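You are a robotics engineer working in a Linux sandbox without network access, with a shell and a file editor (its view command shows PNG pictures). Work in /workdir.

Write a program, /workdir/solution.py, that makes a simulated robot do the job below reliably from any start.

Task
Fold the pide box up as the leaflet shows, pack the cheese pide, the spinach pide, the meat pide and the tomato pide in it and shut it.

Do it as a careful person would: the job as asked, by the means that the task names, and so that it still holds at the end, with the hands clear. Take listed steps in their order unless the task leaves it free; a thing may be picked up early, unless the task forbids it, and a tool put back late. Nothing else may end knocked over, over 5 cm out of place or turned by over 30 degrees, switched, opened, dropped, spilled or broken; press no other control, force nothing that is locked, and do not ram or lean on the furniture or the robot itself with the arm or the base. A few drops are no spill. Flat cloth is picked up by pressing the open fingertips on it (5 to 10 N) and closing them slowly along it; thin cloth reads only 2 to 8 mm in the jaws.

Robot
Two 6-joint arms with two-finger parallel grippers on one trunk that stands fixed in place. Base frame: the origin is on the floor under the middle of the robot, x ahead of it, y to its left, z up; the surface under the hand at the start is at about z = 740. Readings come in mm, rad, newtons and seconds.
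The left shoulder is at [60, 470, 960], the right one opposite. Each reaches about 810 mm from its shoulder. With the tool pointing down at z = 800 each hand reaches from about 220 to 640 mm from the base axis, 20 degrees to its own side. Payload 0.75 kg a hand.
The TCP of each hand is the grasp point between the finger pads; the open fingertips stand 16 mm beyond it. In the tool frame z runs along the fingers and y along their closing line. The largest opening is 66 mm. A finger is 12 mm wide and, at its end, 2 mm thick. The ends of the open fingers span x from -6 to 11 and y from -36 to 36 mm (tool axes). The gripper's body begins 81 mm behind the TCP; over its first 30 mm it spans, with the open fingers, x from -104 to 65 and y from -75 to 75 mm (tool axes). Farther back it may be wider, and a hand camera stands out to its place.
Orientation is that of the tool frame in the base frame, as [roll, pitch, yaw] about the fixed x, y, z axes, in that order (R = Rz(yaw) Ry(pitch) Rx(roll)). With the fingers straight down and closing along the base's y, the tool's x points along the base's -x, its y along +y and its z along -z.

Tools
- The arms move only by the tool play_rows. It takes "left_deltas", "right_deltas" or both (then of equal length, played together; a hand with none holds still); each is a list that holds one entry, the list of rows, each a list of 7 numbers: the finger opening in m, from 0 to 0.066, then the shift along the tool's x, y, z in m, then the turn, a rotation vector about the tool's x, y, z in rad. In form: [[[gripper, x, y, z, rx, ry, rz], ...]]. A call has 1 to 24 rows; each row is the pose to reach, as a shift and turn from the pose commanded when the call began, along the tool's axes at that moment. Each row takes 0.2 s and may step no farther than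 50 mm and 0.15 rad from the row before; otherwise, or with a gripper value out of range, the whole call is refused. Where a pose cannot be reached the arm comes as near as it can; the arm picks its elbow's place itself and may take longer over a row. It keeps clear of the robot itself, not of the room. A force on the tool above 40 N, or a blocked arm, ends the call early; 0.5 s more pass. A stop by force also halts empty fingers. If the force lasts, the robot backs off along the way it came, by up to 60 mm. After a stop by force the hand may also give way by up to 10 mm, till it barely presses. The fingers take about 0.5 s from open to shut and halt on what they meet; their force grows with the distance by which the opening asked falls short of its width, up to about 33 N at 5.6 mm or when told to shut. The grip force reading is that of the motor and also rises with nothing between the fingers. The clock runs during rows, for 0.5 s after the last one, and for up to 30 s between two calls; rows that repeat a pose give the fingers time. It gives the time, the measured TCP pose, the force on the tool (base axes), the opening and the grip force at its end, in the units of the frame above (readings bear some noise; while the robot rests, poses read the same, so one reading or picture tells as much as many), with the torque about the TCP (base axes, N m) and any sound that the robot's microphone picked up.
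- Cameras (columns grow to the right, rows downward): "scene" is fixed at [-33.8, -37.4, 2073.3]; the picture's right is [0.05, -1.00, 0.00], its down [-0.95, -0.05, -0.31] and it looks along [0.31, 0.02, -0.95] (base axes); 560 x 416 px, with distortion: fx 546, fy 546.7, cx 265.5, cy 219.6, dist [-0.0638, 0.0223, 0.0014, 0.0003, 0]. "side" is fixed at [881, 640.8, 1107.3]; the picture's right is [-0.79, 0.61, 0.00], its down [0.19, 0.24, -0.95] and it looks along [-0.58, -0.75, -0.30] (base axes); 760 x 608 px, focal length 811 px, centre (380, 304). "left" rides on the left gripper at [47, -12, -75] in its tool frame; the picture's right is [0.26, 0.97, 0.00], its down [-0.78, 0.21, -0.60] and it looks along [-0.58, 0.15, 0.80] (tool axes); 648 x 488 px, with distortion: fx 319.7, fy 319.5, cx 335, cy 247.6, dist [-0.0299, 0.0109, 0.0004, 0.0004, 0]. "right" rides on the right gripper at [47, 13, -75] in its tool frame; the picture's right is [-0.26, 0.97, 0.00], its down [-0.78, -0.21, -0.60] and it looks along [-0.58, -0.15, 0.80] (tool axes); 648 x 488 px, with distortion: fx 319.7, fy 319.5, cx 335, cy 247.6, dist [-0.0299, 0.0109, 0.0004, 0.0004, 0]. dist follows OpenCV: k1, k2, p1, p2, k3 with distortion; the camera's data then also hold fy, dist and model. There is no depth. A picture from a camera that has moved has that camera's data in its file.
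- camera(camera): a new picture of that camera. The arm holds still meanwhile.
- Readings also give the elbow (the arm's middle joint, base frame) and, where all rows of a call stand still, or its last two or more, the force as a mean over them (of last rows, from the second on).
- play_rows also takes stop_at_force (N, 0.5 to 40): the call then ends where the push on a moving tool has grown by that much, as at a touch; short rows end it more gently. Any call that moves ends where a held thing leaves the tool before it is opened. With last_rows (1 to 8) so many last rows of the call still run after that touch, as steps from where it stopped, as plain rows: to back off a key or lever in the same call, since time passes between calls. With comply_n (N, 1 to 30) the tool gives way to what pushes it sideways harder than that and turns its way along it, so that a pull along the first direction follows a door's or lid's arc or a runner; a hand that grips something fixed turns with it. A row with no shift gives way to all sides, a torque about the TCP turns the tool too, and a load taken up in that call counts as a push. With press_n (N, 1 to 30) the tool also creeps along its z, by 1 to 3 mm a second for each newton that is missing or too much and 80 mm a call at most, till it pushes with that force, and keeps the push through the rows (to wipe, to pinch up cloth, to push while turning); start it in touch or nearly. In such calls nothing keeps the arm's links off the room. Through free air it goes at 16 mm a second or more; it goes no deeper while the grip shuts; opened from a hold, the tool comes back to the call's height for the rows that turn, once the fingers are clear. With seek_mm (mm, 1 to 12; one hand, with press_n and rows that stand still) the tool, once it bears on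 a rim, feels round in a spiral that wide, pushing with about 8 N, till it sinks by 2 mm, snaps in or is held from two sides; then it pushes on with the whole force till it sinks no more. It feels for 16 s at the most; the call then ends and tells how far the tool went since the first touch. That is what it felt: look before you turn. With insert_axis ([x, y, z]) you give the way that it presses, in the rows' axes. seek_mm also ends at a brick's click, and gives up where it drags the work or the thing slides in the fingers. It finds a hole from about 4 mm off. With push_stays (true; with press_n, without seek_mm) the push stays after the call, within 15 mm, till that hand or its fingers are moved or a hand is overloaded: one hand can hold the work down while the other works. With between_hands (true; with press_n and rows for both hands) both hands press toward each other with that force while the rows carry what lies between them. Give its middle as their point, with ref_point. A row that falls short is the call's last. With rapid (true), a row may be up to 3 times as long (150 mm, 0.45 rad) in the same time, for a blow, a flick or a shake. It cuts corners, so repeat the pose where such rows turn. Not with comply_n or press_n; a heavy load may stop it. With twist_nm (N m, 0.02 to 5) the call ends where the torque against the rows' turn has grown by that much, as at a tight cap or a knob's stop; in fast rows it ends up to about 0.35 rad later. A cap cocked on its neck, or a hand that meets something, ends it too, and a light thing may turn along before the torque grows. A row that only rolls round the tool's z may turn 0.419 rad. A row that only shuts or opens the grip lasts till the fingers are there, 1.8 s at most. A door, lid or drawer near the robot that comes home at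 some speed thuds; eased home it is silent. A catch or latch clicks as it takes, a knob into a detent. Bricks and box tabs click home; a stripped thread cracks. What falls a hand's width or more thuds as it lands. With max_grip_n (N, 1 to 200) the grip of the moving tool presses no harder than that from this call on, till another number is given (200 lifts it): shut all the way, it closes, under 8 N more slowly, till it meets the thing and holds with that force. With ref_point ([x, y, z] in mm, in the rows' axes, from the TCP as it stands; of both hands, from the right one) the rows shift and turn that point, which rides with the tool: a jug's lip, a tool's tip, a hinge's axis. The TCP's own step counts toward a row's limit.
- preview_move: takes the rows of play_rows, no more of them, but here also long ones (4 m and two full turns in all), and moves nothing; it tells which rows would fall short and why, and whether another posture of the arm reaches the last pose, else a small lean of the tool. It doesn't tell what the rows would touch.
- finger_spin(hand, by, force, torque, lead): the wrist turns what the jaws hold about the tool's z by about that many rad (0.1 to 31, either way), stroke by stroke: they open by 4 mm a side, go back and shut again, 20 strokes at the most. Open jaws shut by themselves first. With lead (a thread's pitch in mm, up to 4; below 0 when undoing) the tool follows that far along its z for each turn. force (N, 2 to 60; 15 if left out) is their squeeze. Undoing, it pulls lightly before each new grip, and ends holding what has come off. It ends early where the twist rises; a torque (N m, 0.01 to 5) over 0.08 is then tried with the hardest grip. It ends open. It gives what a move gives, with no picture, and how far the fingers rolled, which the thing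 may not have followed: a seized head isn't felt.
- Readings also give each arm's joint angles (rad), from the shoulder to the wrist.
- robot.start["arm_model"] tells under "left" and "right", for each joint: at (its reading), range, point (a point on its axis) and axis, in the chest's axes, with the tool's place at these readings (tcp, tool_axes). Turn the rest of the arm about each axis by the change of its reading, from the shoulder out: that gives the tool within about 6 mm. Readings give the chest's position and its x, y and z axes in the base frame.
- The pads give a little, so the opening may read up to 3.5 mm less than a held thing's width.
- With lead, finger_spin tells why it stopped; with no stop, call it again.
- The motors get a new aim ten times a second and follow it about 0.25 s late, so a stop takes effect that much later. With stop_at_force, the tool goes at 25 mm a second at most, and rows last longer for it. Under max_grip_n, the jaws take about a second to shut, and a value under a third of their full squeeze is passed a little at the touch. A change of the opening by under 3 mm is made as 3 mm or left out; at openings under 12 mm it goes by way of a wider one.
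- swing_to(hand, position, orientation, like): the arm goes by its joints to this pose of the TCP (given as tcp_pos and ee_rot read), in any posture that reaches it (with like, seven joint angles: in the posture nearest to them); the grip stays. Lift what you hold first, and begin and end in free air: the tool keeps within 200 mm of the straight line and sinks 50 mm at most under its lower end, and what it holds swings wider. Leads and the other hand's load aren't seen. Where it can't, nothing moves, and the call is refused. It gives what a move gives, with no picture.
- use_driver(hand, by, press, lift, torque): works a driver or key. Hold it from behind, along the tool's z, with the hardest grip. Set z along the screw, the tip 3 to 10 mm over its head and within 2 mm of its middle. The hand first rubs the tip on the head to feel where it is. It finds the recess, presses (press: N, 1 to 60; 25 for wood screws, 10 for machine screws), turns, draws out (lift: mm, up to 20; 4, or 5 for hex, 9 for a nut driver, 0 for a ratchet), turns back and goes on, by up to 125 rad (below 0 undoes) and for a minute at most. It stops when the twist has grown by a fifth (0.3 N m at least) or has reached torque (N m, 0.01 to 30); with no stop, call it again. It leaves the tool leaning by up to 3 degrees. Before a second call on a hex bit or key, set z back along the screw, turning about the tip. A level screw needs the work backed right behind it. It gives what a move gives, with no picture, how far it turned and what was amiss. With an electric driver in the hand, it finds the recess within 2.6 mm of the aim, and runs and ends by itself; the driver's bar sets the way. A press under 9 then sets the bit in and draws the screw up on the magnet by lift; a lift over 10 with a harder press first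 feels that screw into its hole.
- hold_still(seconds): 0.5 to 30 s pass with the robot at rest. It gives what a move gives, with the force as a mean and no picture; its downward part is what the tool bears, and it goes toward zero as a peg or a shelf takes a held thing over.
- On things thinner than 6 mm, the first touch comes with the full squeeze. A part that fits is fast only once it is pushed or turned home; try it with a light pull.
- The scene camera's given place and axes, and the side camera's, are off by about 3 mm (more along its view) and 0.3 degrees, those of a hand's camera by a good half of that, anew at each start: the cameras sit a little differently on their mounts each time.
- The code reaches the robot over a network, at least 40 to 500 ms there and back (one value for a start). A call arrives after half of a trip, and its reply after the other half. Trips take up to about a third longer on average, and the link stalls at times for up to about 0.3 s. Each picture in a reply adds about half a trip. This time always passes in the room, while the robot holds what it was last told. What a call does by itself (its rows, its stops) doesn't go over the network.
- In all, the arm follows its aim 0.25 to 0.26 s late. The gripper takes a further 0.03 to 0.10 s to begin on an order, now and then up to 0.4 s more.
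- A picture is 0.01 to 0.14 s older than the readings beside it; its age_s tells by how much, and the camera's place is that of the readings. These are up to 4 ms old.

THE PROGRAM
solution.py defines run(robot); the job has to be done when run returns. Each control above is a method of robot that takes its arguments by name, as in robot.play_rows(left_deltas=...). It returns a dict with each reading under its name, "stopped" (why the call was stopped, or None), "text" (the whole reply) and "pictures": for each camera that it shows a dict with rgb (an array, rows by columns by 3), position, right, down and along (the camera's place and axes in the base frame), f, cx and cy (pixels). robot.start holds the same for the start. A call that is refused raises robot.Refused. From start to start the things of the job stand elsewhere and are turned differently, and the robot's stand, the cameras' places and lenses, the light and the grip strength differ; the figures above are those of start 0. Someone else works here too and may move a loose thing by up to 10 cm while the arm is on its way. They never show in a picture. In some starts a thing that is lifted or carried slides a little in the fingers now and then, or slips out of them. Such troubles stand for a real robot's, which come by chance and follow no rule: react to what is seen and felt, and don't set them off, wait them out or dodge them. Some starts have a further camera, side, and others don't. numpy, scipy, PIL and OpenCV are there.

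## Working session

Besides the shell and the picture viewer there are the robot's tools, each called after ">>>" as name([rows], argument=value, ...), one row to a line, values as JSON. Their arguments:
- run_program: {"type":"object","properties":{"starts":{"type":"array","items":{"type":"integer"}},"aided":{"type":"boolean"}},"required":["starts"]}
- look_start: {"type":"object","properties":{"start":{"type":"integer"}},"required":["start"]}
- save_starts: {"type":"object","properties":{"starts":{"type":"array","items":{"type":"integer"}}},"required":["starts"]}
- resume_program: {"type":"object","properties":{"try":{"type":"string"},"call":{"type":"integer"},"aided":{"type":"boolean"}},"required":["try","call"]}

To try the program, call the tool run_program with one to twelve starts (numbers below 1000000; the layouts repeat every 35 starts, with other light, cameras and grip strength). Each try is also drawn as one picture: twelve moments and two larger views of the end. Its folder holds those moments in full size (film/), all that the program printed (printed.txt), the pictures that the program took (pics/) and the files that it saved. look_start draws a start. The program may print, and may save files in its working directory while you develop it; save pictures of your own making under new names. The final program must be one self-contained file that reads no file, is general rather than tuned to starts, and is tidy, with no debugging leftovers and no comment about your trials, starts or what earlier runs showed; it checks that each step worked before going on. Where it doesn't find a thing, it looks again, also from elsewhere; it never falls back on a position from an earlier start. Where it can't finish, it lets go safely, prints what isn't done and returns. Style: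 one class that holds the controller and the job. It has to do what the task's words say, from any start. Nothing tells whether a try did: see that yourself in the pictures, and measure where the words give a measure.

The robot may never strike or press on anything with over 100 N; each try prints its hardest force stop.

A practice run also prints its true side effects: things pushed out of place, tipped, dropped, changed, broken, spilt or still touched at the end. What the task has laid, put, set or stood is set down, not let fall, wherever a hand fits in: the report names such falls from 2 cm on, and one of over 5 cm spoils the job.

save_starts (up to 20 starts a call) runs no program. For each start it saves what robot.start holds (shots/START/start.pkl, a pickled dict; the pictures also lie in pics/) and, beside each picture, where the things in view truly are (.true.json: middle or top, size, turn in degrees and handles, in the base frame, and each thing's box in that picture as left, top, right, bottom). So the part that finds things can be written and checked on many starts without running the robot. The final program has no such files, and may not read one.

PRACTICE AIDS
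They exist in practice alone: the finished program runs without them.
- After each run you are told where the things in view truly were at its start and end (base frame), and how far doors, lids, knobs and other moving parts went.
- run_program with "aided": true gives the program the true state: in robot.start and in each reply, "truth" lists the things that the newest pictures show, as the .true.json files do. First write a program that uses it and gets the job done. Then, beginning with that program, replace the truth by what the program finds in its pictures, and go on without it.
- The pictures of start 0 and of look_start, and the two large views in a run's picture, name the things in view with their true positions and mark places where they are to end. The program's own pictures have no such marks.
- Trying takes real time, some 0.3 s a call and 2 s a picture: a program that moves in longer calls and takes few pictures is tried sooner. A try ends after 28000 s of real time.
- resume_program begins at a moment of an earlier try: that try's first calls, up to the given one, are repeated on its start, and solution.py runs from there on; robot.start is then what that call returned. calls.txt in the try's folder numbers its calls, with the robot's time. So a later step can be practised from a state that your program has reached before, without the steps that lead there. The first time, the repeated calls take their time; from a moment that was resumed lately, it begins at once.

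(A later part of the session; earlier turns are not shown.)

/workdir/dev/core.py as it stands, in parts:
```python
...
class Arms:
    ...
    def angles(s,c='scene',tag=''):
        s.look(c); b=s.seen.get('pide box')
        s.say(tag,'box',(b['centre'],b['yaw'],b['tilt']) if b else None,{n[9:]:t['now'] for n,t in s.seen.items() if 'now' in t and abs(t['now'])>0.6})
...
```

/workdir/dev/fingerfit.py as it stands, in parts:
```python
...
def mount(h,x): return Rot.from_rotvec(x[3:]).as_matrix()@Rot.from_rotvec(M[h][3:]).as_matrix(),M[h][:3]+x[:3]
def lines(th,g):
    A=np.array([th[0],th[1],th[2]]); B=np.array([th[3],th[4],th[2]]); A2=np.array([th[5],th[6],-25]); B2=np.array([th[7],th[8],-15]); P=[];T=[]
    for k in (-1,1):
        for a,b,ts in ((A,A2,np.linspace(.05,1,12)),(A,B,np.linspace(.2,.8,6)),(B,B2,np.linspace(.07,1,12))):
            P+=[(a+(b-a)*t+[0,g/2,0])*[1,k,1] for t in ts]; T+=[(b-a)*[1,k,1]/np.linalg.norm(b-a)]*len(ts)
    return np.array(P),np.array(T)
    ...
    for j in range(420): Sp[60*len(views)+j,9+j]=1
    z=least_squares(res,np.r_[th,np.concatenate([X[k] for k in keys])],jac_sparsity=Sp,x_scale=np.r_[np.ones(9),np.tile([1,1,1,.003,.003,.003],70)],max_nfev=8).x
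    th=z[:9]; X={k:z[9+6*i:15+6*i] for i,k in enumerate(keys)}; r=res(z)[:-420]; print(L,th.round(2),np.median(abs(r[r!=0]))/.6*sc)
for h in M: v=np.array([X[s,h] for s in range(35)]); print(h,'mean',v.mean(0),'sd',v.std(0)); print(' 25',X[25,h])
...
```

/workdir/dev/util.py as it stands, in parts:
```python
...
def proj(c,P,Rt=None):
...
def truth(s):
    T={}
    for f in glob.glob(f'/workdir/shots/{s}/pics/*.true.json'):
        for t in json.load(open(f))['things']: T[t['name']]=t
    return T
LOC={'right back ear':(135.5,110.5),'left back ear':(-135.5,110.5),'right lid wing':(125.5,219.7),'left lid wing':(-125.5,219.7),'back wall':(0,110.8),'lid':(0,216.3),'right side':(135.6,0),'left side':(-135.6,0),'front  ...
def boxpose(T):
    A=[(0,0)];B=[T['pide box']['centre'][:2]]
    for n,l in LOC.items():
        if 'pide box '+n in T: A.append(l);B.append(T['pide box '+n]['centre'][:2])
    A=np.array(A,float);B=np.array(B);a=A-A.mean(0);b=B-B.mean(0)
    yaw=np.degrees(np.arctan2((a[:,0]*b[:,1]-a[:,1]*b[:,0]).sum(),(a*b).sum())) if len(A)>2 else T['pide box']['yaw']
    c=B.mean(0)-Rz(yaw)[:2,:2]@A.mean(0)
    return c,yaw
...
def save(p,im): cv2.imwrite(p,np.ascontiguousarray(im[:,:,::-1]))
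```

View /tmp/v.png

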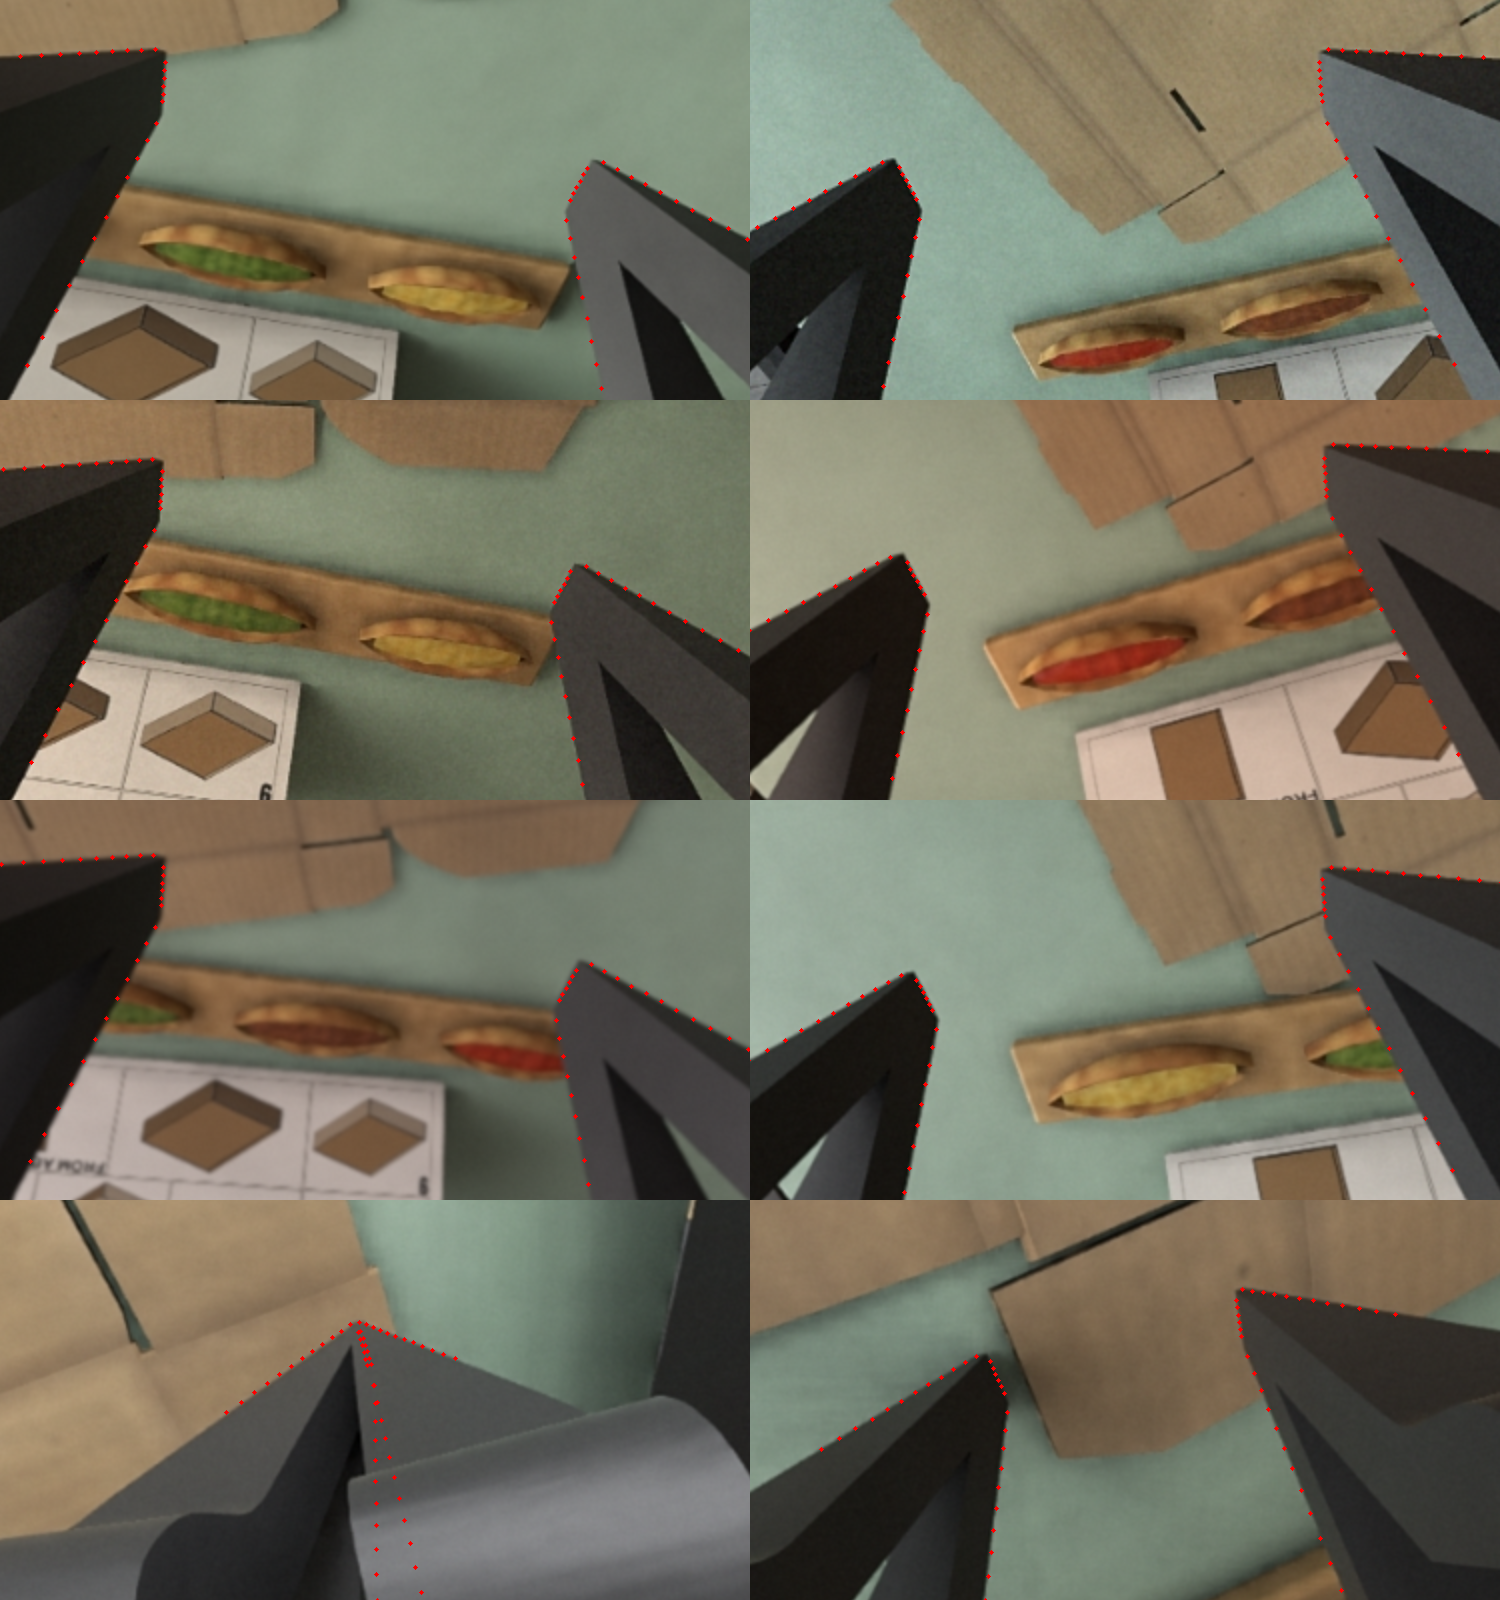

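```bash
cd /workdir; python3 - <<'EOF'
s=open('dev/fingerfit.py').read()
i=s.index("    z=least_squares"); j=s.index("    th=z[:9]; X=")
s=s[:i]+"""    z=np.r_[th,np.concatenate([X[k] for k in keys])]; Sd=Sp.toarray()>0; sca=np.r_[np.ones(9),np.tile([1,1,1,.003,.003,.003],70)]
    def raw(z): return np.concatenate([((proj(c,lines(z[:9],g)[0],mount(h,z[9+6*keys.index((s,h)):][:6]))*n).sum(1)-t)*ok/sc for (s,h,g,c),(n,t,ok) in zip(views,obs)]+[z[9:]/sca[9:]/np.tile([1.5,1.5,1.5,1,1,1],70)])
    for it in range(2):
        r=raw(z); J=np.zeros(Sd.shape)
        for cols in [[k] for k in range(9)]+[list(range(9+k,429,6)) for k in range(6)]:
            d=np.zeros(429); d[cols]=1e-3*sca[cols]; J[:,cols]=((raw(z+d)-r)/1e-3)[:,None]*Sd[:,cols]
        w=np.r_[1/(1+r[:-420]**2),np.ones(420)]; z=z-np.linalg.solve(J.T@(J*w[:,None]),J.T@(w*r))*sca
"""+s[j:]
open('dev/fingerfit.py','w').write(s)
EOF
python3 dev/fingerfit.py; python3 - <<'EOF'
import sys; sys.path.insert(0,'/workdir/dev')
from util import *
print({k:v for k,v in truth(0).items() if k in('pide box','cheese pide','pide box lid','pide board','pide box inside')})
for n in ('pide box','pide box inside','cheese pide','tomato pide','pide box lid'): print(n,{(tuple(t.get('size',[])),(t.get('centre') or t.get('top'))[2]) for t in [truth(s).get(n) for s in range(35)] if t})
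for s in range(0,35,3):
    c=json.load(open(f'/workdir/shots/{s}/pics/000_scene.json')); print(s,c['position'],c['f'],c['cx'],c['cy'],c.get('dist'),cv2.imread(f'/workdir/shots/{s}/pics/000_scene.png').shape)
EOF
```

```text
left [0.479  0.5729 0.1432 0.001  0.0011 0.0012]
[ 47.1224 -12.5544 -75.304   -0.5436  -0.4187   1.2643]
right [0.6342 0.5796 0.2201 0.0012 0.0011 0.0012]
[ 47.1219  12.4435 -76.4779  -0.448   -0.5828   1.7591]
16 [  0.06  -0.56  13.73   9.83  -0.41 -13.68   2.92  15.23  14.01] 0.3107905164739946
12 [ -0.2   -0.53  13.97   9.82  -0.36 -13.92   3.14  15.24  13.66] 0.20790624844661612
9 [ -0.31  -0.47  14.17   9.75  -0.3  -13.98   3.18  15.28  13.53] 0.17179787495896526
6 [ -0.41  -0.41  14.36   9.68  -0.25 -13.99   3.19  15.34  13.33] 0.13922225492352144
4 [ -0.51  -0.33  14.57   9.61  -0.18 -14.01   3.21  15.41  13.12] 0.120763129013559
3 [ -0.59  -0.28  14.71   9.56  -0.13 -14.05   3.23  15.44  13.  ] 0.1119186952485059
2 [ -0.64  -0.24  14.81   9.52  -0.09 -14.1    3.25  15.45  12.97] 0.10666136538635733
2 [ -0.65  -0.23  14.83   9.51  -0.08 -14.12   3.27  15.45  12.98] 0.10583539206242769
left mean [ 0.1289  0.3898 -0.5691  0.0006 -0.0001 -0.0021] sd [1.4616 1.2711 1.7547 0.0014 0.0012 0.0017]
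 25 [ 0.1992  0.3677 -1.1304  0.      0.0027 -0.0034]
right mean [-0.1288  0.1305  0.5692 -0.0018  0.0003  0.0029] sd [1.497  1.1039 1.5693 0.0017 0.0011 0.0015]
 25 [ 2.152   0.0473 -0.612  -0.0066  0.0027  0.0017]
{'pide box': {'name': 'pide box', 'centre': [307.0, -75.0, 741.0], 'size': [223.0, 173.0, 3.0], 'yaw': 21.0, 'tilt': 0, 'foot_top_z': [740.0, 743.0], 'box': [42, -7, 265, 122]}, 'cheese pide': {'name': 'cheese pide', 'centre': [562.0, 227.0, 763.0], 'size': [124.0, 42.0, 22.0], 'yaw': -86.0, 'tilt': 0, 'foot_top_z': [752.0, 774.0], 'box': [334, 253, 420, 283]}, 'pide box inside': {'name': 'pide box inside', 'top': [306.0, -73.0, 743.0], 'size': [196.0, 136.0], 'yaw': 21.0}, 'pide box lid': {'name': 'pide box lid', 'centre': [230.0, 127.0, 741.0], 'moves': 'turns', 'axis': [0.93, 0.36, 0.0], 'pivot': [259.0, 51.0, 741.0], 'now': -0.0, 'shut_open': [90.0, 0.0], 'box': [294, -7, 479, 86]}}
pide box {((223.0, 173.0, 3.0), 741.0), ((223.0, 173.0, 3.0), 742.0)}
pide box inside {((196.0, 136.0), 743.0)}
cheese pide {((124.0, 42.0, 22.0), 763.0)}
tomato pide {((124.0, 42.0, 21.0), 763.0)}
pide box lid {((), 741.0)}
0 [-33.8, -37.4, 2073.3] 546.0 265.5 219.6 [-0.0638, 0.0223, 0.0014, 0.0003, 0] (416, 560, 3)
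3 [192.1, -0.1, 1772.5] 447.9 265.5 219.6 [-0.0638, 0.0223, 0.0014, 0.0003, 0] (416, 560, 3)
6 [238.3, -117.7, 1741.2] 423.9 265.5 219.6 [-0.0638, 0.0223, 0.0014, 0.0003, 0] (416, 560, 3)
9 [202.0, -20.0, 1783.5] 447.1 265.5 219.6 [-0.0638, 0.0223, 0.0014, 0.0003, 0] (416, 560, 3)
12 [989.2, -358.4, 1407.9] 463.2 265.5 219.6 [-0.0638, 0.0223, 0.0014, 0.0003, 0] (416, 560, 3)
15 [968.9, -43.9, 1467.1] 487.2 265.5 219.6 [-0.0638, 0.0223, 0.0014, 0.0003, 0] (416, 560, 3)
18 [114.4, 234.7, 1927.1] 510.9 265.5 219.6 [-0.0638, 0.0223, 0.0014, 0.0003, 0] (416, 560, 3)
21 [276.7, -83.8, 1774.4] 383.5 265.5 219.6 [-0.0638, 0.0223, 0.0014, 0.0003, 0] (416, 560, 3)
24 [326.3, -192.5, 1873.7] 462.1 265.5 219.6 [-0.0638, 0.0223, 0.0014, 0.0003, 0] (416, 560, 3)
27 [232.6, 60.4, 1757.2] 385.8 265.5 219.6 [-0.0638, 0.0223, 0.0014, 0.0003, 0] (416, 560, 3)
30 [211.8, 105.2, 1922.2] 517.0 265.5 219.6 [-0.0638, 0.0223, 0.0014, 0.0003, 0] (416, 560, 3)
33 [972.5, -328.9, 1400.2] 487.3 265.5 219.6 [-0.0638, 0.0223, 0.0014, 0.0003, 0] (416, 560, 3)
```

```bash
mkdir -p /workdir/dev2; cd /workdir/dev2; cat > geo.py <<'EOF'
import cv2
import numpy as np
from scipy.ndimage import map_coordinates
from scipy.spatial.transform import Rotation

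HANDS = ('left', 'right')
NEAR, FAR = -1, 1
TABLE = 740.0
CARD = 2.9
UP = np.array([0.0, 0.0, 1.0])
DOWN = np.diag([-1.0, 1.0, -1.0])


def vec(*values):
    return np.array(values, float)


def unit(v):
    return v / np.linalg.norm(v, axis=-1, keepdims=True)


def turn(vector):
    return cv2.Rodrigues(np.asarray(vector, float))[0]


def rotvec(matrix):
    return Rotation.from_matrix(matrix).as_rotvec()


def about(axis, degrees):
    return turn(np.eye(3)['xyz'.index(axis)] * np.radians(degrees))


def cos_sin(degrees):
    return np.cos(np.radians(degrees)), np.sin(np.radians(degrees))


def steps(first, last, size):
    return np.linspace(first, last, int(np.ceil(abs(last - first) / size)) + 1)[1:]


def aligned(closing, back):
    """Tool axes that close along one direction, with the wrist as nearly as may be in another."""
    y = unit(np.array(closing, float))
    z = -unit(back - (back @ y) * y)
    return np.c_[np.cross(y, z), y, z]


# The arms

SHOULDER = {'left': vec(60, 470, 960), 'right': vec(60, -470, 960)}
JOINT_SIGN = {'left': vec(-1, 1, 1, -1, 1, -1), 'right': vec(1, 1, 1, 1, 1, 1)}
UPPER_ARM, FOREARM, WRIST = vec(59.55, 0, 300), 300.0, 199.7
STIFFNESS = vec(170, 280, 330, 60, 150, 15)
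FRICTION = vec(0.15, 0.7, 1.2, 0.18, 0.35, 0.02)
TIP = vec(4.5, 0, 15.5)
FINGER_EDGE = np.array([(-14.12, 3.27, -25), (-0.65, -0.23, 14.83), (9.51, -0.08, 14.83), (15.45, 12.98, -15)])


def links(hand, q):
    """Tool position and axes, and each joint's axis and place."""
    waist = turn([0, 0, q[0]])
    upper = waist @ turn([0, q[1], 0])
    fore = upper @ turn([0, q[2], 0])
    rolled = fore @ turn([0, 0, q[3]])
    tool = rolled @ turn([0, q[4], 0]) @ turn([0, 0, q[5]])
    shoulder = SHOULDER[hand]
    elbow = shoulder + upper @ UPPER_ARM
    wrist = elbow + fore[:, 2] * FOREARM
    axes = np.array([UP, waist[:, 1], waist[:, 1], fore[:, 2], rolled[:, 1], tool[:, 2]])
    return wrist + tool[:, 2] * WRIST, tool, axes, np.array([shoulder, shoulder, elbow, wrist, wrist, wrist])


def forward(hand, q):
    return links(hand, q)[:2]


def inverse(hand, position, tool):
    """Joint angles for a tool pose; the elbow is straightened where the pose is out of reach."""
    wrist = position - tool[:, 2] * WRIST - SHOULDER[hand]
    upper, crook = np.linalg.norm(UPPER_ARM), np.arctan2(UPPER_ARM[0], UPPER_ARM[2])
    bend = np.arccos(np.clip((wrist @ wrist - upper ** 2 - FOREARM ** 2) / (2 * upper * FOREARM), -1, 1))
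    waist = np.arctan2(wrist[1], wrist[0])
    lift = (np.arctan2(np.hypot(*wrist[:2]), wrist[2]) - crook
            - np.arctan2(FOREARM * np.sin(bend), upper + FOREARM * np.cos(bend)))
    rest = (turn([0, 0, waist]) @ turn([0, lift + bend + crook, 0])).T @ tool
    return vec(waist, lift, bend + crook, np.arctan2(rest[1, 2], rest[0, 2]),
               np.arccos(np.clip(rest[2, 2], -1, 1)), np.arctan2(rest[2, 1], -rest[2, 0]))


def jacobian(hand, q):
    position, _, axes, places = links(hand, q)
    return np.vstack([np.cross(axes, position - places).T / 1000, axes.T])


def slack(hand, q):
    """How far each joint sags, and how far it trails its command through friction."""
    _, tool, axes, (shoulder, _, elbow, wrist, *_) = links(hand, q)
    weights = ((0.2 * shoulder + 0.8 * elbow, 7.85), ((elbow + wrist) / 2, 8.83), (wrist + tool[:, 2] * 80, 8.83))
    torque = sum(np.cross(place - shoulder, -weight * UP) @ axes[1] for place, weight in weights) / 1000
    return vec(0, 2.17 * torque - 9, 0.5, 0, 1, 0) / 1000, vec(2.8, 6.9 + 1.71 * abs(torque), 7.8, 2.5, 4.7, 2.5) / 1000


# The blank. Its frame: origin under the middle of the base, X away from the robot, Y toward the lid.

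def named(side, part):
    return ('near ' if side == NEAR else 'far ') + part


def cut_blank():
    """Each panel's parent, a point on its crease, the crease's axis, and its outline when flat."""
    def whole(*half):
        return list(half) + [(-x, y) for x, y in reversed(half)]

    panels = {
        'base': (None, (0, 0), (0, 0), whole((111.5, -86.5), (111.5, 86.7))),
        'front wall': ('base', (0, -86.5), (-1, 0), whole((113.6, -134.4), (113.6, -86.5))),
        'wall top': ('front wall', (0, -134.4), (-1, 0), whole((110, -141.2), (110, -134.4))),
        'inner wall': ('wall top', (0, -141.2), (-1, 0), whole((106, -187), (109.3, -141.2))),
        'back wall': ('base', (0, 86.7), (1, 0), whole((110.3, 86.7), (110.3, 134.7))),
        'lid': ('back wall', (0, 134.7), (1, 0), whole((107, 134.7), (108.5, 297.7))),
        'flap': ('lid', (0, 297.7), (1, 0), whole((103.7, 297.7), (92.3, 337.5))),
    }
    for side in (NEAR, FAR):
        wall = named(side, 'side')
        for part, parent, point, axis, outline in (
                ('side', 'base', (111.5, 0), (0, -side), [(111.5, -83.1), (159.6, -83.1), (159.6, 83.1), (111.5, 83.1)]),
                ('front ear', wall, (0, -83.1), (-1, 0),
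                 [(115, -142.6), (146.3, -142.6), (157.7, -121.7), (157.7, -83.1), (115, -83.1)]),
                ('back ear', wall, (0, 83.3), (1, 0),
                 [(113.3, 83.3), (157.3, 83.3), (157.3, 116.7), (147, 137.3), (113.3, 137.3)]),
                ('wing', 'lid', (107, 0), (0, -side),
                 [(107, 140.7), (115, 142.7), (123.3, 148.3), (132.3, 158.3), (139.7, 170), (146, 184.3),
                  (146.3, 276.3), (107, 290.7)])):
            panels[named(side, part)] = (parent, (side * point[0], point[1]), axis,
                                         [(side * x, y) for x, y in outline[::side]])
    return {name: (parent, vec(*point, CARD / 2), vec(*axis, 0), np.array(outline, float))
            for name, (parent, point, axis, outline) in panels.items()}


PANELS = cut_blank()
CREASES = list(PANELS)[1:]


def placed(panel, folds):
    """Shift and turn that take a panel from the flat blank to where these fold angles put it."""
    parent, point, axis, _ = PANELS[panel]
    if parent is None:
        return np.zeros(3), np.eye(3)
    shift, axes = placed(parent, folds)
    fold = turn(np.radians(folds.get(panel, 0)) * axis)
    return shift + axes @ (point - fold @ point), axes @ fold


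def spot(panel, folds, x, y, above=0.0):
    """Where a point of a panel's middle plane is, or a point above its inner face."""
    shift, axes = placed(panel, folds)
    return shift + axes @ vec(x, y, CARD / 2 + above)


def along_outline(outline, spacing, margin):
    """Points along the sides of a chain of corners, and the direction of the side at each."""
    points, directions = [], []
    for a, b in zip(outline, outline[1:]):
        length = np.linalg.norm(b - a)
        for distance in np.arange(margin, length - margin, spacing):
            points.append(a + (b - a) * distance / length)
            directions.append((b - a) / length)
    return np.array(points), np.array(directions)


def rim_samples():
    """Points round every panel: panel number, place on the flat blank and outward direction."""
    found = []
    for number, (name, (_, _, _, outline)) in enumerate(PANELS.items()):
        points, directions = along_outline(np.vstack([outline, outline[:1]]), 4, 2.5)
        for (x, y), (dx, dy) in zip(points, directions):
            on_tab = name == 'inner wall' and dx > 0.9 and 40 < abs(x) < 83
            if not on_tab:
                found.append((number, x, y, CARD / 2, dy, -dx, 0))
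    found = np.array(found)
    return found[:, 0].astype(int), found[:, 1:4], found[:, 4:]


RIM_PANEL, RIM_POINT, RIM_OUTWARD = rim_samples()


# The cameras. A view is a camera's axes (right, down, along) and its place.

def project(picture, view, points):
    local = (points - view[1]) @ view[0]
    x, y = (local[..., i] / np.maximum(local[..., 2], 1) for i in (0, 1))
    k1, k2, p1, p2, _ = picture.get('dist') or (0,) * 5
    r2 = np.minimum(x * x + y * y, 4)
    scale = 1 + k1 * r2 + k2 * r2 * r2
    x, y = x * scale + 2 * p1 * x * y + p2 * (r2 + 2 * x * x), y * scale + p1 * (r2 + 2 * y * y) + 2 * p2 * x * y
    return np.stack([picture['f'] * x + picture['cx'], picture.get('fy', picture['f']) * y + picture['cy']], -1)


def rays(picture, view, pixels):
    lens = np.array([[picture['f'], 0, picture['cx']], [0, picture.get('fy', picture['f']), picture['cy']], [0, 0, 1]])
    flat = cv2.undistortPoints(np.reshape(pixels, (-1, 1, 2)).astype(float), lens,
                               vec(*(picture.get('dist') or (0,) * 5))).reshape(-1, 2)
    return np.c_[flat, np.ones(len(flat))] @ view[0].T


def at_height(picture, view, pixels, z):
    direction = rays(picture, view, pixels)
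    return view[1] + direction * ((z - view[1][2]) / np.minimum(direction[:, 2], -1e-3))[:, None]


def told_view(picture):
    left, _, right = np.linalg.svd(np.array([picture['right'], picture['down'], picture['along']], float).T)
    return left @ right, vec(*picture['position'])


def sample(image, pixels, outside=0.0):
    return map_coordinates(image, [pixels[..., 1], pixels[..., 0]], order=1, cval=outside)


def peak_of(response, offsets):
    """For each row of responses, the offset of its strongest peak, and that peak's height."""
    top, best = response.max(1), response.argmax(1)
    near = np.abs(np.arange(response.shape[1]) - best[:, None]) < 5
    weight = np.clip(response - 0.6 * top[:, None], 0, None) * near
    return weight @ offsets / (weight.sum(1) + 1e-9), top


# What is estimated: errors of the joint readings (lasting, and of the present posture), of the cameras' mounts,
# the blank's place and turn, and its fold angles.

OFFSET = {'left': slice(0, 6), 'right': slice(6, 12)}
DRIFT = {'left': slice(12, 18), 'right': slice(18, 24)}
MOUNT = {'left': slice(24, 30), 'right': slice(30, 36), 'scene': slice(36, 42)}
BOX = slice(42, 45)
FOLD = {name: 45 + i for i, name in enumerate(CREASES)}
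STATES = 45 + len(CREASES)
DRIFT_SIZE = vec(1, 2, 2, 2, 3, 2) / 1000
EOF
cat > eyes.py <<'EOF'
from geo import *


class Eyes:
    def start_estimate(self):
        self.state, spread = np.zeros(STATES), np.full(STATES, 0.15)
        self.mount, self.seen_from = {}, {}
        for hand in HANDS:
            spread[OFFSET[hand]] = vec(30, 20, 30, 50, 60, 60) / 1000
            spread[DRIFT[hand]] = DRIFT_SIZE
            spread[MOUNT[hand]] = vec(1.7, 1.7, 1.7, 0.003, 0.003, 0.003)
            position, tool = self.read_pose(hand)
            axes, place = told_view(self.reply['pictures'][hand])
            self.mount[hand] = tool.T @ axes, tool.T @ (place - position)
            self.seen_from[hand] = self.joints(hand)
        spread[MOUNT['scene']] = vec(4, 4, 6, 0.006, 0.006, 0.006)
        self.mount['scene'] = told_view(self.reply['pictures']['scene'])
        self.state[BOX] = 330, -30, 0
        self.doubt = np.diag(spread ** 2)

    def forget(self, part, spread, value=None):
        self.doubt[part, :] = self.doubt[:, part] = 0
        index = np.atleast_1d(np.arange(STATES)[part])
        self.doubt[index, index] = np.square(spread)
        if value is not None:
            self.state[part] = value

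    def expect(self, crease, angle, spread=5):
        self.forget(FOLD[crease], spread, angle)

    def folds(self, state=None):
        state = self.state if state is None else state
        return {name: state[i] for name, i in FOLD.items()}

    def box_frame(self, state=None):
        x, y, yaw = (self.state if state is None else state)[BOX]
        return vec(x, y, TABLE), about('z', yaw)

    def error(self, hand, state=None):
        state = self.state if state is None else state
        return state[OFFSET[hand]] + state[DRIFT[hand]]

    def on_mount(self, camera, state):
        axes, place = self.mount[camera]
        error = state[MOUNT[camera]]
        return turn(error[3:]) @ axes, place + error[:3]

    def view(self, picture, state=None):
        state, camera = self.state if state is None else state, picture['camera']
        axes, place = self.on_mount(camera, state)
        if camera == 'scene':
            return axes, place
        position, tool = forward(camera, picture['joints'] + self.error(camera, state))
        return tool @ axes, position + tool @ place

    def prepare(self, camera, picture):
        """Adds to a picture what the estimates need: the arm's joints and how far each pixel is card-coloured."""
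        picture = dict(picture, camera=camera)
        if camera in HANDS:
            q = picture['joints'] = self.joints(camera)
            keep = np.exp(-np.abs(q - self.seen_from[camera]).max() / 0.5)
            self.seen_from[camera], part = q, DRIFT[camera]
            self.state[part] *= keep
            self.doubt[part, :] *= keep
            self.doubt[:, part] *= keep
            self.doubt[part, part] += np.diag(DRIFT_SIZE ** 2) * (1.02 - keep ** 2)
        rgb = cv2.GaussianBlur(picture['rgb'].astype(np.float32), (0, 0), 0.8) + 4
        picture['warmth'] = np.log(rgb[..., 0] / rgb[..., 1])
        picture['light'] = rgb.mean(2)
        return picture

    def refine(self, state, predict, measured, noise, softness):
        """The state that best fits the measurements and what was known before, its covariance, and the misfits."""
        size = np.sqrt(np.diag(self.doubt))
        misfit = measured - predict(state)
        slope = np.zeros((len(misfit), STATES))
        for i in predict.parts:
            nudge = np.eye(STATES)[i] * (1e-4 if size[i] < 0.1 else 1e-2)
            slope[:, i] = (predict(state + nudge) + misfit - measured) / nudge[i]
        best, left = state, misfit
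        for _ in range(4):
            weight = min(1, 40 / max(len(misfit), 1)) / (noise ** 2 + (softness / 3) ** 2 + left ** 2 / 2)
            doubt = np.linalg.solve(np.eye(STATES) + self.doubt @ (slope.T * weight) @ slope, self.doubt)
            best = self.state + doubt @ (slope.T * weight) @ (misfit + slope @ (state - self.state))
            left = misfit - slope @ (best - state)
        return best, (doubt + doubt.T) / 2, left

    def sight_fingers(self, pictures):
        """Finds how a hand's camera sits on its mount from the outline of the open fingers."""
        hand, lens = pictures[0]['camera'], pictures[0]
        points, directions = along_outline(FINGER_EDGE, 2, 2)
        points = np.vstack([(points + [0, 33, 0]) * [1, k, 1] for k in (-1, 1)])
        directions = np.vstack([directions * [1, k, 1] for k in (-1, 1)])
        layers = [np.log(cv2.GaussianBlur(p['rgb'][..., i].astype(np.float32), (0, 0), 0.8) + 10)
                  for p in pictures for i in range(3)]
        state = self.state
        for span in (16, 10, 6, 3, 2):
            pixels = project(lens, self.on_mount(hand, state), points)
            normal = unit(project(lens, self.on_mount(hand, state), points + directions / 10) - pixels) @ [[0, -1], [1, 0]]
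            offsets = np.arange(-span - 1, span + 1.1, 0.5)
            cuts = np.array([sample(layer, pixels[:, None] + offsets[:, None] * normal[:, None]) for layer in layers])
            shift, _ = peak_of(np.abs(cuts[..., 4:] - cuts[..., :-4]).mean(0), offsets[2:-2])

            def predict(trial):
                return (project(lens, self.on_mount(hand, trial), points) * normal).sum(1)
            predict.parts = range(STATES)[MOUNT[hand]]
            state, doubt, misfit = self.refine(state, predict, (pixels * normal).sum(1) + shift, 0.3, span - 2)
        self.state, self.doubt = state, doubt
        return np.median(np.abs(misfit))

    def panel_frames(self, state):
        origin, axes = self.box_frame(state)
        folds = self.folds(state)
        frames = [placed(name, folds) for name in PANELS]
        return np.array([origin + axes @ shift for shift, _ in frames]), np.array([axes @ fold for _, fold in frames])

    def skyline(self, picture, state):
        """The blank's edges that should show against the table: panel, point, pixel and outward direction."""
        view = self.view(picture, state)
        shifts, turns = self.panel_frames(state)
        axes = turns[RIM_PANEL]
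        points = shifts[RIM_PANEL] + np.einsum('nij,nj->ni', axes, RIM_POINT)
        outward = np.einsum('nij,nj->ni', axes, RIM_OUTWARD)
        pixels = project(picture, view, points)
        normal = unit(project(picture, view, points + np.cross(axes[..., 2], outward)) - pixels + 1e-9) @ [[0, -1], [1, 0]]
        normal *= np.where(((project(picture, view, points + outward) - pixels) * normal).sum(1) < 0, -1, 1)[:, None]
        face = np.sign(((project(picture, view, points + axes[..., 2]) - pixels) * normal).sum(1)) * CARD / 2
        points = points + axes[..., 2] * face[:, None]
        pixels = project(picture, view, points)
        depth = (points - view[1]) @ view[0][:, 2]
        clear = (depth > 40) & (np.abs(pixels - 300).max(1) < 600)
        for distance in (3, 7):
            direction = rays(picture, view, pixels + distance * normal)
            for shift, fold, (_, _, _, outline) in zip(shifts, turns, PANELS.values()):
                start, way = (view[1] - shift) @ fold, direction @ fold
                reach = (CARD / 2 - start[2]) / (way[:, 2] + 1e-9)
                hit = (start + way * reach[:, None])[:, None, :2] - outline
                sides = unit(np.roll(outline, -1, 0) - outline)
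                clear &= (reach < 0) | ((hit[..., 1] * sides[:, 0] - hit[..., 0] * sides[:, 1]).min(1) < -0.8)
        return (RIM_PANEL[clear], (RIM_POINT + face[:, None] * UP)[clear], pixels[clear], normal[clear], depth[clear])

    def cardness(self, picture):
        """1 where a pixel has the colour of card, -1 where it has that of the table."""
        if 'cardness' not in picture:
            grid = np.stack(np.meshgrid(np.arange(190, 520, 6), np.arange(-400, 400, 6), TABLE), -1).reshape(-1, 3)
            pixels = project(picture, self.view(picture), grid)
            warmth, light = sample(picture['warmth'], pixels, np.nan), sample(picture['light'], pixels)
            lit = light > 0.45 * np.percentile(light[light > 0], 90) if light.any() else light > 0
            table = np.percentile(warmth[lit], 6) if lit.any() else -0.2
            picture['cardness'] = (np.clip((picture['warmth'] - table - 0.21) / 0.13, -1, 1)
                                   * (picture['light'] > 0.25 * np.median(light[lit]) if lit.any() else 0))
        return picture['cardness']

    def sweep(self, picture, reach, spin):
        """The state with the blank shifted and turned to where its outline fits a picture best."""
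        view, cardness = self.view(picture), self.cardness(picture).astype(np.float32)
        _, _, pixels, normal, depth = self.skyline(picture, self.state)
        if len(pixels) < 10:
            return self.state
        cell = 3 if reach > 40 else 2
        origin, half = self.box_frame()[0], int((420 + reach) / cell)
        rim = at_height(picture, view, pixels, TABLE + 1)
        outward = unit(at_height(picture, view, pixels + normal, TABLE + 1) - rim)
        span = np.arange(-half, half + 1) * cell
        ground = np.stack(np.meshgrid(span, span, 1), -1)[:, :, 0] + origin
        ground = sample(cardness, project(picture, view, ground))
        card, table = (cv2.GaussianBlur(np.clip(k * ground, 0, 1), (0, 0), 1) for k in (1, -1))
        shifts = np.stack(np.meshgrid(*[np.arange(-int(reach / cell), int(reach / cell) + 1)] * 2), -1).reshape(-1, 2)
        best = (-np.inf, None)
        for angle in np.r_[0, steps(0, spin, 1.5), steps(0, -spin, 1.5)]:
            cells = [np.clip(np.rint((rim - origin + k * outward) @ about('z', angle).T / cell)[::2, :2].astype(int)
                             + half + shifts[:, None], 0, 2 * half) @ [1, 2 * half + 1] for k in (-3 * cell, 3 * cell)]
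            score = (card.take(cells[0]) * table.take(cells[1]) - 0.5 * table.take(cells[0])).sum(1)
            score -= 0.002 * (np.linalg.norm(shifts, axis=1) * cell + 3 * abs(angle))
            best = max(best, (score.max(), (*shifts[score.argmax()] * cell, angle)), key=lambda found: found[0])
        state = self.state.copy()
        state[BOX] += best[1]
        return state

    def fit(self, picture, state, span):
        """Fits the blank's outline to a picture. Gives state, covariance, and per panel the edges found and missed."""
        camera, cardness = picture['camera'], self.cardness(picture)
        for span in [s for s in (32, 22, 15, 10, 7) if s <= span] + [5, 3]:
            panel, point, pixels, normal, depth = self.skyline(picture, state)
            offsets = np.arange(-span - 3, span + 3.1, 0.5)
            cuts = pixels[:, None] + offsets[:, None] * normal[:, None]
            warmth, kind = sample(picture['warmth'], cuts, np.nan), sample(cardness, cuts)
            border = (kind[:, :-12] > 0.4) & (kind[:, 12:] < -0.4)
            shift, height = peak_of(np.where(border, np.nan_to_num(warmth[:, 4:-8] - warmth[:, 8:-4]), 0), offsets[6:-6])
            seen = height > 0.05

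            def predict(trial):
                shifts, turns = self.panel_frames(trial)
                points = shifts[panel[seen]] + np.einsum('nij,nj->ni', turns[panel[seen]], point[seen])
                return (project(picture, self.view(picture, trial), points) * normal[seen]).sum(1)
            parts = [MOUNT[camera], BOX] + ([OFFSET[camera], DRIFT[camera]] if camera in HANDS else [])
            predict.parts = [i for part in parts for i in range(STATES)[part]] + list(FOLD.values())
            noise = np.hypot(0.5, 0.3 * picture['f'] / depth[seen])
            state, doubt, misfit = self.refine(state, predict, ((pixels * normal).sum(1) + shift)[seen], noise, span - 3)
        found = np.zeros(len(panel), bool)
        found[seen] = np.abs(misfit) < 2.5 * noise
        missed = ~found & (sample(cardness, pixels - 4 * normal) < -0.6)
        missed |= ~found & (sample(cardness, pixels + 4 * normal) > 0.6) & (sample(cardness, pixels - 4 * normal) > 0.6)
        self.debug = pixels, found, missed, misfit
        return state, doubt, np.bincount(panel[found], minlength=len(PANELS)), np.bincount(panel[missed], minlength=len(PANELS))
EOF
cat > t1.py <<'EOF'
import sys,pickle,time; sys.path.insert(0,'/workdir/dev')
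from eyes import *
import util
np.set_printoptions(precision=1,suppress=True,linewidth=200)
class T(Eyes):
    def __init__(s,S): s.reply=pickle.load(open(f'/workdir/shots/{S}/start.pkl','rb')); s.q=None; s.start_estimate()
    def read_pose(s,h): return vec(*s.reply[h+'_tcp_pos']),Rotation.from_euler('xyz',s.reply[h+'_ee_rot']).as_matrix()
    def joints(s,h): return s.q[h] if s.q else np.array(s.reply[h+'_joint angles'])[[0,1,3,4,5,6]]*JOINT_SIGN[h]
def draw(a,p):
    im=p['rgb'].copy(); px,f,m,_=a.debug
    for u,ff,mm in zip(px,f,m): cv2.circle(im,tuple(np.rint(u).astype(int)),1,(0,0,255) if ff else (255,0,0) if mm else (255,255,0),-1)
    return im
if __name__=='__main__':
  ims=[]
  for S in range(35):
    a=T(S); t=time.time(); p=a.prepare('scene',a.reply['pictures']['scene']); a.forget(BOX,(100,100,30),(330,-30,8))
    st=a.sweep(p,170,32); t1=time.time()-t; a.state,a.doubt,f,m=a.fit(p,st,7); c,y=util.boxpose(util.truth(S))
    print(S,'sweep',st[BOX]-[*c,y],'fit',a.state[BOX]-[*c,y],f.sum(),m.sum(),'t %.1f %.1f'%(t1,time.time()-t),[round(a.sight_fingers([a.prepare(h,a.reply['pictures'][h])]),2) for h in HANDS]); ims.append(cv2.resize(draw(a,p),(400,297),interpolation=cv2.INTER_AREA))
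  util.save('/tmp/v.png',np.vstack([np.hstack(ims[i:i+4]) for i in range(0,16,4)]))
EOF
python3 t1.py
```

```text
Traceback (most recent call last):
  File "/workdir/dev2/t1.py", line 17, in <module>
    st=a.sweep(p,170,32); t1=time.time()-t; a.state,a.doubt,f,m=a.fit(p,st,7); c,y=util.boxpose(util.truth(S))
  File "/workdir/dev2/eyes.py", line 156, in sweep
    view, cardness = self.view(picture), self.cardness(picture).astype(np.float32)
                                         ~~~~~~~~~~~~~^^^^^^^^^
  File "/workdir/dev2/eyes.py", line 146, in cardness
    pixels = project(picture, self.view(picture), grid)
  File "/workdir/dev2/geo.py", line 193, in project
    k1, k2, p1, p2, _ = picture.get('dist') or (0,) * 5
                        ^^^^^^^^^^^^^^^^^^^^^^^^^^^^^^^
ValueError: The truth value of an array with more than one element is ambiguous. Use a.any() or a.all()
```

```bash
cd /workdir/dev2; sed -i "s/picture.get('dist') or (0,) \* 5$/picture.get('dist', np.zeros(5))/; s/vec(\*(picture.get('dist') or (0,) \* 5))/vec(*picture.get('dist', np.zeros(5)))/" geo.py; python3 t1.py; python3 -c "
import pickle; p=pickle.load(open('/workdir/shots/0/start.pkl','rb')); print(p.keys()); print({k:v for k,v in p['pictures']['left'].items() if k!='rgb'})"
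```

```text
0 sweep [ 2.3 -0.1  0.3] fit [ 3.1 -2.1  0.2] 179 130 t 3.1 3.2 [np.float64(0.09), np.float64(0.11)]
1 sweep [3.7 4.1 0.9] fit [1.2 1.3 0.2] 225 54 t 3.0 3.0 [np.float64(0.09), np.float64(0.15)]
2 sweep [ 4.8  6.  -0.4] fit [ 7.6  7.2 -0.2] 230 11 t 3.0 3.1 [np.float64(0.07), np.float64(0.37)]
3 sweep [ 5.1 -3.   0.1] fit [ 9.  -2.1 -0. ] 231 7 t 2.9 3.0 [np.float64(0.11), np.float64(0.14)]
4 sweep [-0.6 -1.2 -0.7] fit [ 0.8 -3.2 -0.2] 203 22 t 3.2 3.2 [np.float64(0.08), np.float64(0.1)]
5 sweep [-1.   1.9  0.2] fit [ 0.1  1.  -0.2] 261 38 t 3.0 3.1 [np.float64(0.07), np.float64(0.1)]
6 sweep [0.7 7.1 0.1] fit [1.1 6.4 0.3] 278 11 t 3.1 3.1 [np.float64(0.1), np.float64(0.09)]
7 sweep [-9.2 -5.3 -0.2] fit [-1.4  0.6  0.2] 260 1 t 2.9 2.9 [np.float64(0.1), np.float64(0.12)]
8 sweep [-2.9  1.8  1.2] fit [-1.   3.8  0.3] 205 41 t 3.1 3.2 [np.float64(0.1), np.float64(0.14)]
9 sweep [5.  5.6 0.6] fit [4.1 6.3 0.2] 247 3 t 2.9 3.0 [np.float64(0.1), np.float64(0.08)]
10 sweep [-4.9 -4.8 -0.8] fit [-3.4  2.2  0.1] 273 0 t 3.3 3.3 [np.float64(0.07), np.float64(0.11)]
11 sweep [-4.5 -0.1  0.4] fit [-4.6 -0.   0.1] 263 0 t 3.0 3.1 [np.float64(0.1), np.float64(0.15)]
12 sweep [-5.4 -8.7  1. ] fit [-4.  -7.5  0.4] 238 0 t 3.0 3.1 [np.float64(0.08), np.float64(0.16)]
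13 sweep [ 1.  -3.8 -0.8] fit [-0.4  1.8  0.2] 274 10 t 3.2 3.3 [np.float64(0.1), np.float64(0.17)]
14 sweep [5.1 5.9 0.5] fit [7.6 2.6 0.2] 298 29 t 3.1 3.1 [np.float64(0.08), np.float64(0.09)]
15 sweep [ 7.4 -3.1  0.3] fit [-1.3  2.3  0.2] 295 0 t 3.1 3.2 [np.float64(0.1), np.float64(0.12)]
16 sweep [-3.1  4.7  0.5] fit [-0.3  3.7 -0.1] 223 19 t 3.2 3.3 [np.float64(0.06), np.float64(0.12)]
17 sweep [ 2.3  5.  -0.4] fit [ 1.8  9.2 -0.1] 292 9 t 3.1 3.1 [np.float64(0.09), np.float64(0.14)]
18 sweep [-9.1 -4.2 -0.1] fit [-9.8 -2.9 -0. ] 260 46 t 3.2 3.2 [np.float64(0.08), np.float64(0.11)]
19 sweep [-1.9  6.4 -0. ] fit [0.7 8.5 0.2] 180 25 t 3.1 3.1 [np.float64(0.09), np.float64(0.09)]
20 sweep [ 1.1 10.3  0.8] fit [-0.5  4.1  0.5] 315 21 t 3.0 3.1 [np.float64(0.08), np.float64(0.31)]
21 sweep [-2.2 -7.3 -0.7] fit [-0.6 -5.1 -0. ] 259 12 t 3.0 3.0 [np.float64(0.08), np.float64(0.1)]
22 sweep [-4.2  2.7  0.3] fit [-1.8  5.5 -0. ] 272 12 t 3.0 3.0 [np.float64(0.09), np.float64(0.1)]
23 sweep [-13.1   4.8  -0.8] fit [-11.1   6.9  -0.2] 235 26 t 3.0 3.1 [np.float64(0.09), np.float64(0.13)]
24 sweep [ 105.8 -174.5  -37.7] fit [ 106.  -162.2  -37.7] 68 153 t 3.0 3.1 [np.float64(0.08), np.float64(0.18)]
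25 sweep [ 9.3 -4.7  0.6] fit [ 5.9 -2.3  0.1] 224 29 t 3.0 3.0 [np.float64(0.11), np.float64(0.09)]
26 sweep [ 1.   0.1 -0.5] fit [ 5.5  0.2 -0.1] 250 22 t 3.2 3.3 [np.float64(0.1), np.float64(0.21)]
27 sweep [3.9 5.1 0. ] fit [ 5.2  6.5 -0.1] 226 41 t 3.0 3.1 [np.float64(0.1), np.float64(0.09)]
28 sweep [3.2 0.9 0.4] fit [4.  6.4 0. ] 328 0 t 3.2 3.3 [np.float64(0.05), np.float64(0.11)]
29 sweep [6.1 2.  0.5] fit [ 7.   2.8 -0. ] 292 29 t 3.0 3.1 [np.float64(0.07), np.float64(0.1)]
30 sweep [ 3.6 -5.1  0.2] fit [ 5.2 -2.7  0.2] 330 5 t 3.1 3.1 [np.float64(0.09), np.float64(0.1)]
31 sweep [ 1.  -2.4 -0.5] fit [ 0.4 -1.4 -0.4] 203 25 t 3.0 3.1 [np.float64(0.07), np.float64(0.1)]
32 sweep [ 4.2  1.1 -0.4] fit [ 5.4 -0.7  0.3] 198 95 t 3.1 3.1 [np.float64(0.09), np.float64(0.07)]
33 sweep [-3.5 -3.  -0.2] fit [ 0.7 -1.2  0. ] 296 0 t 2.9 3.0 [np.float64(0.11), np.float64(0.09)]
34 sweep [-6.8 -1.8 -0.3] fit [-3.2  0.9 -0. ] 260 23 t 3.0 3.1 [np.float64(0.12), np.float64(0.11)]
dict_keys(['stopped', 'text', 'time_s', 'left_tcp_pos', 'left_ee_rot', 'left_wrist_force', 'left_torque', 'left_finger_gap', 'left_grasp_force', 'left_joint angles', 'left_elbow', 'right_tcp_pos', 'right_ee_rot', 'right_wrist_force', 'right_torque', 'right_finger_gap', 'right_grasp_force', 'right_joint angles', 'right_elbow', 'chest position', 'chest axes', 'pictures', 'arm_model'])
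{'position': array([ 290.1,   95.4, 1104.6]), 'right': array([-0.2536,  0.9673,  0.0117]), 'down': array([0.7804, 0.1975, 0.5933]), 'along': array([ 0.5715,  0.1596, -0.8049]), 'f': 319.7, 'cx': 335.0, 'cy': 247.6, 'fy': 319.5, 'dist': array([-0.0299,  0.0109,  0.0004,  0.0004,  0.    ]), 'model': 'radial', 'age_s': 0.09}
```

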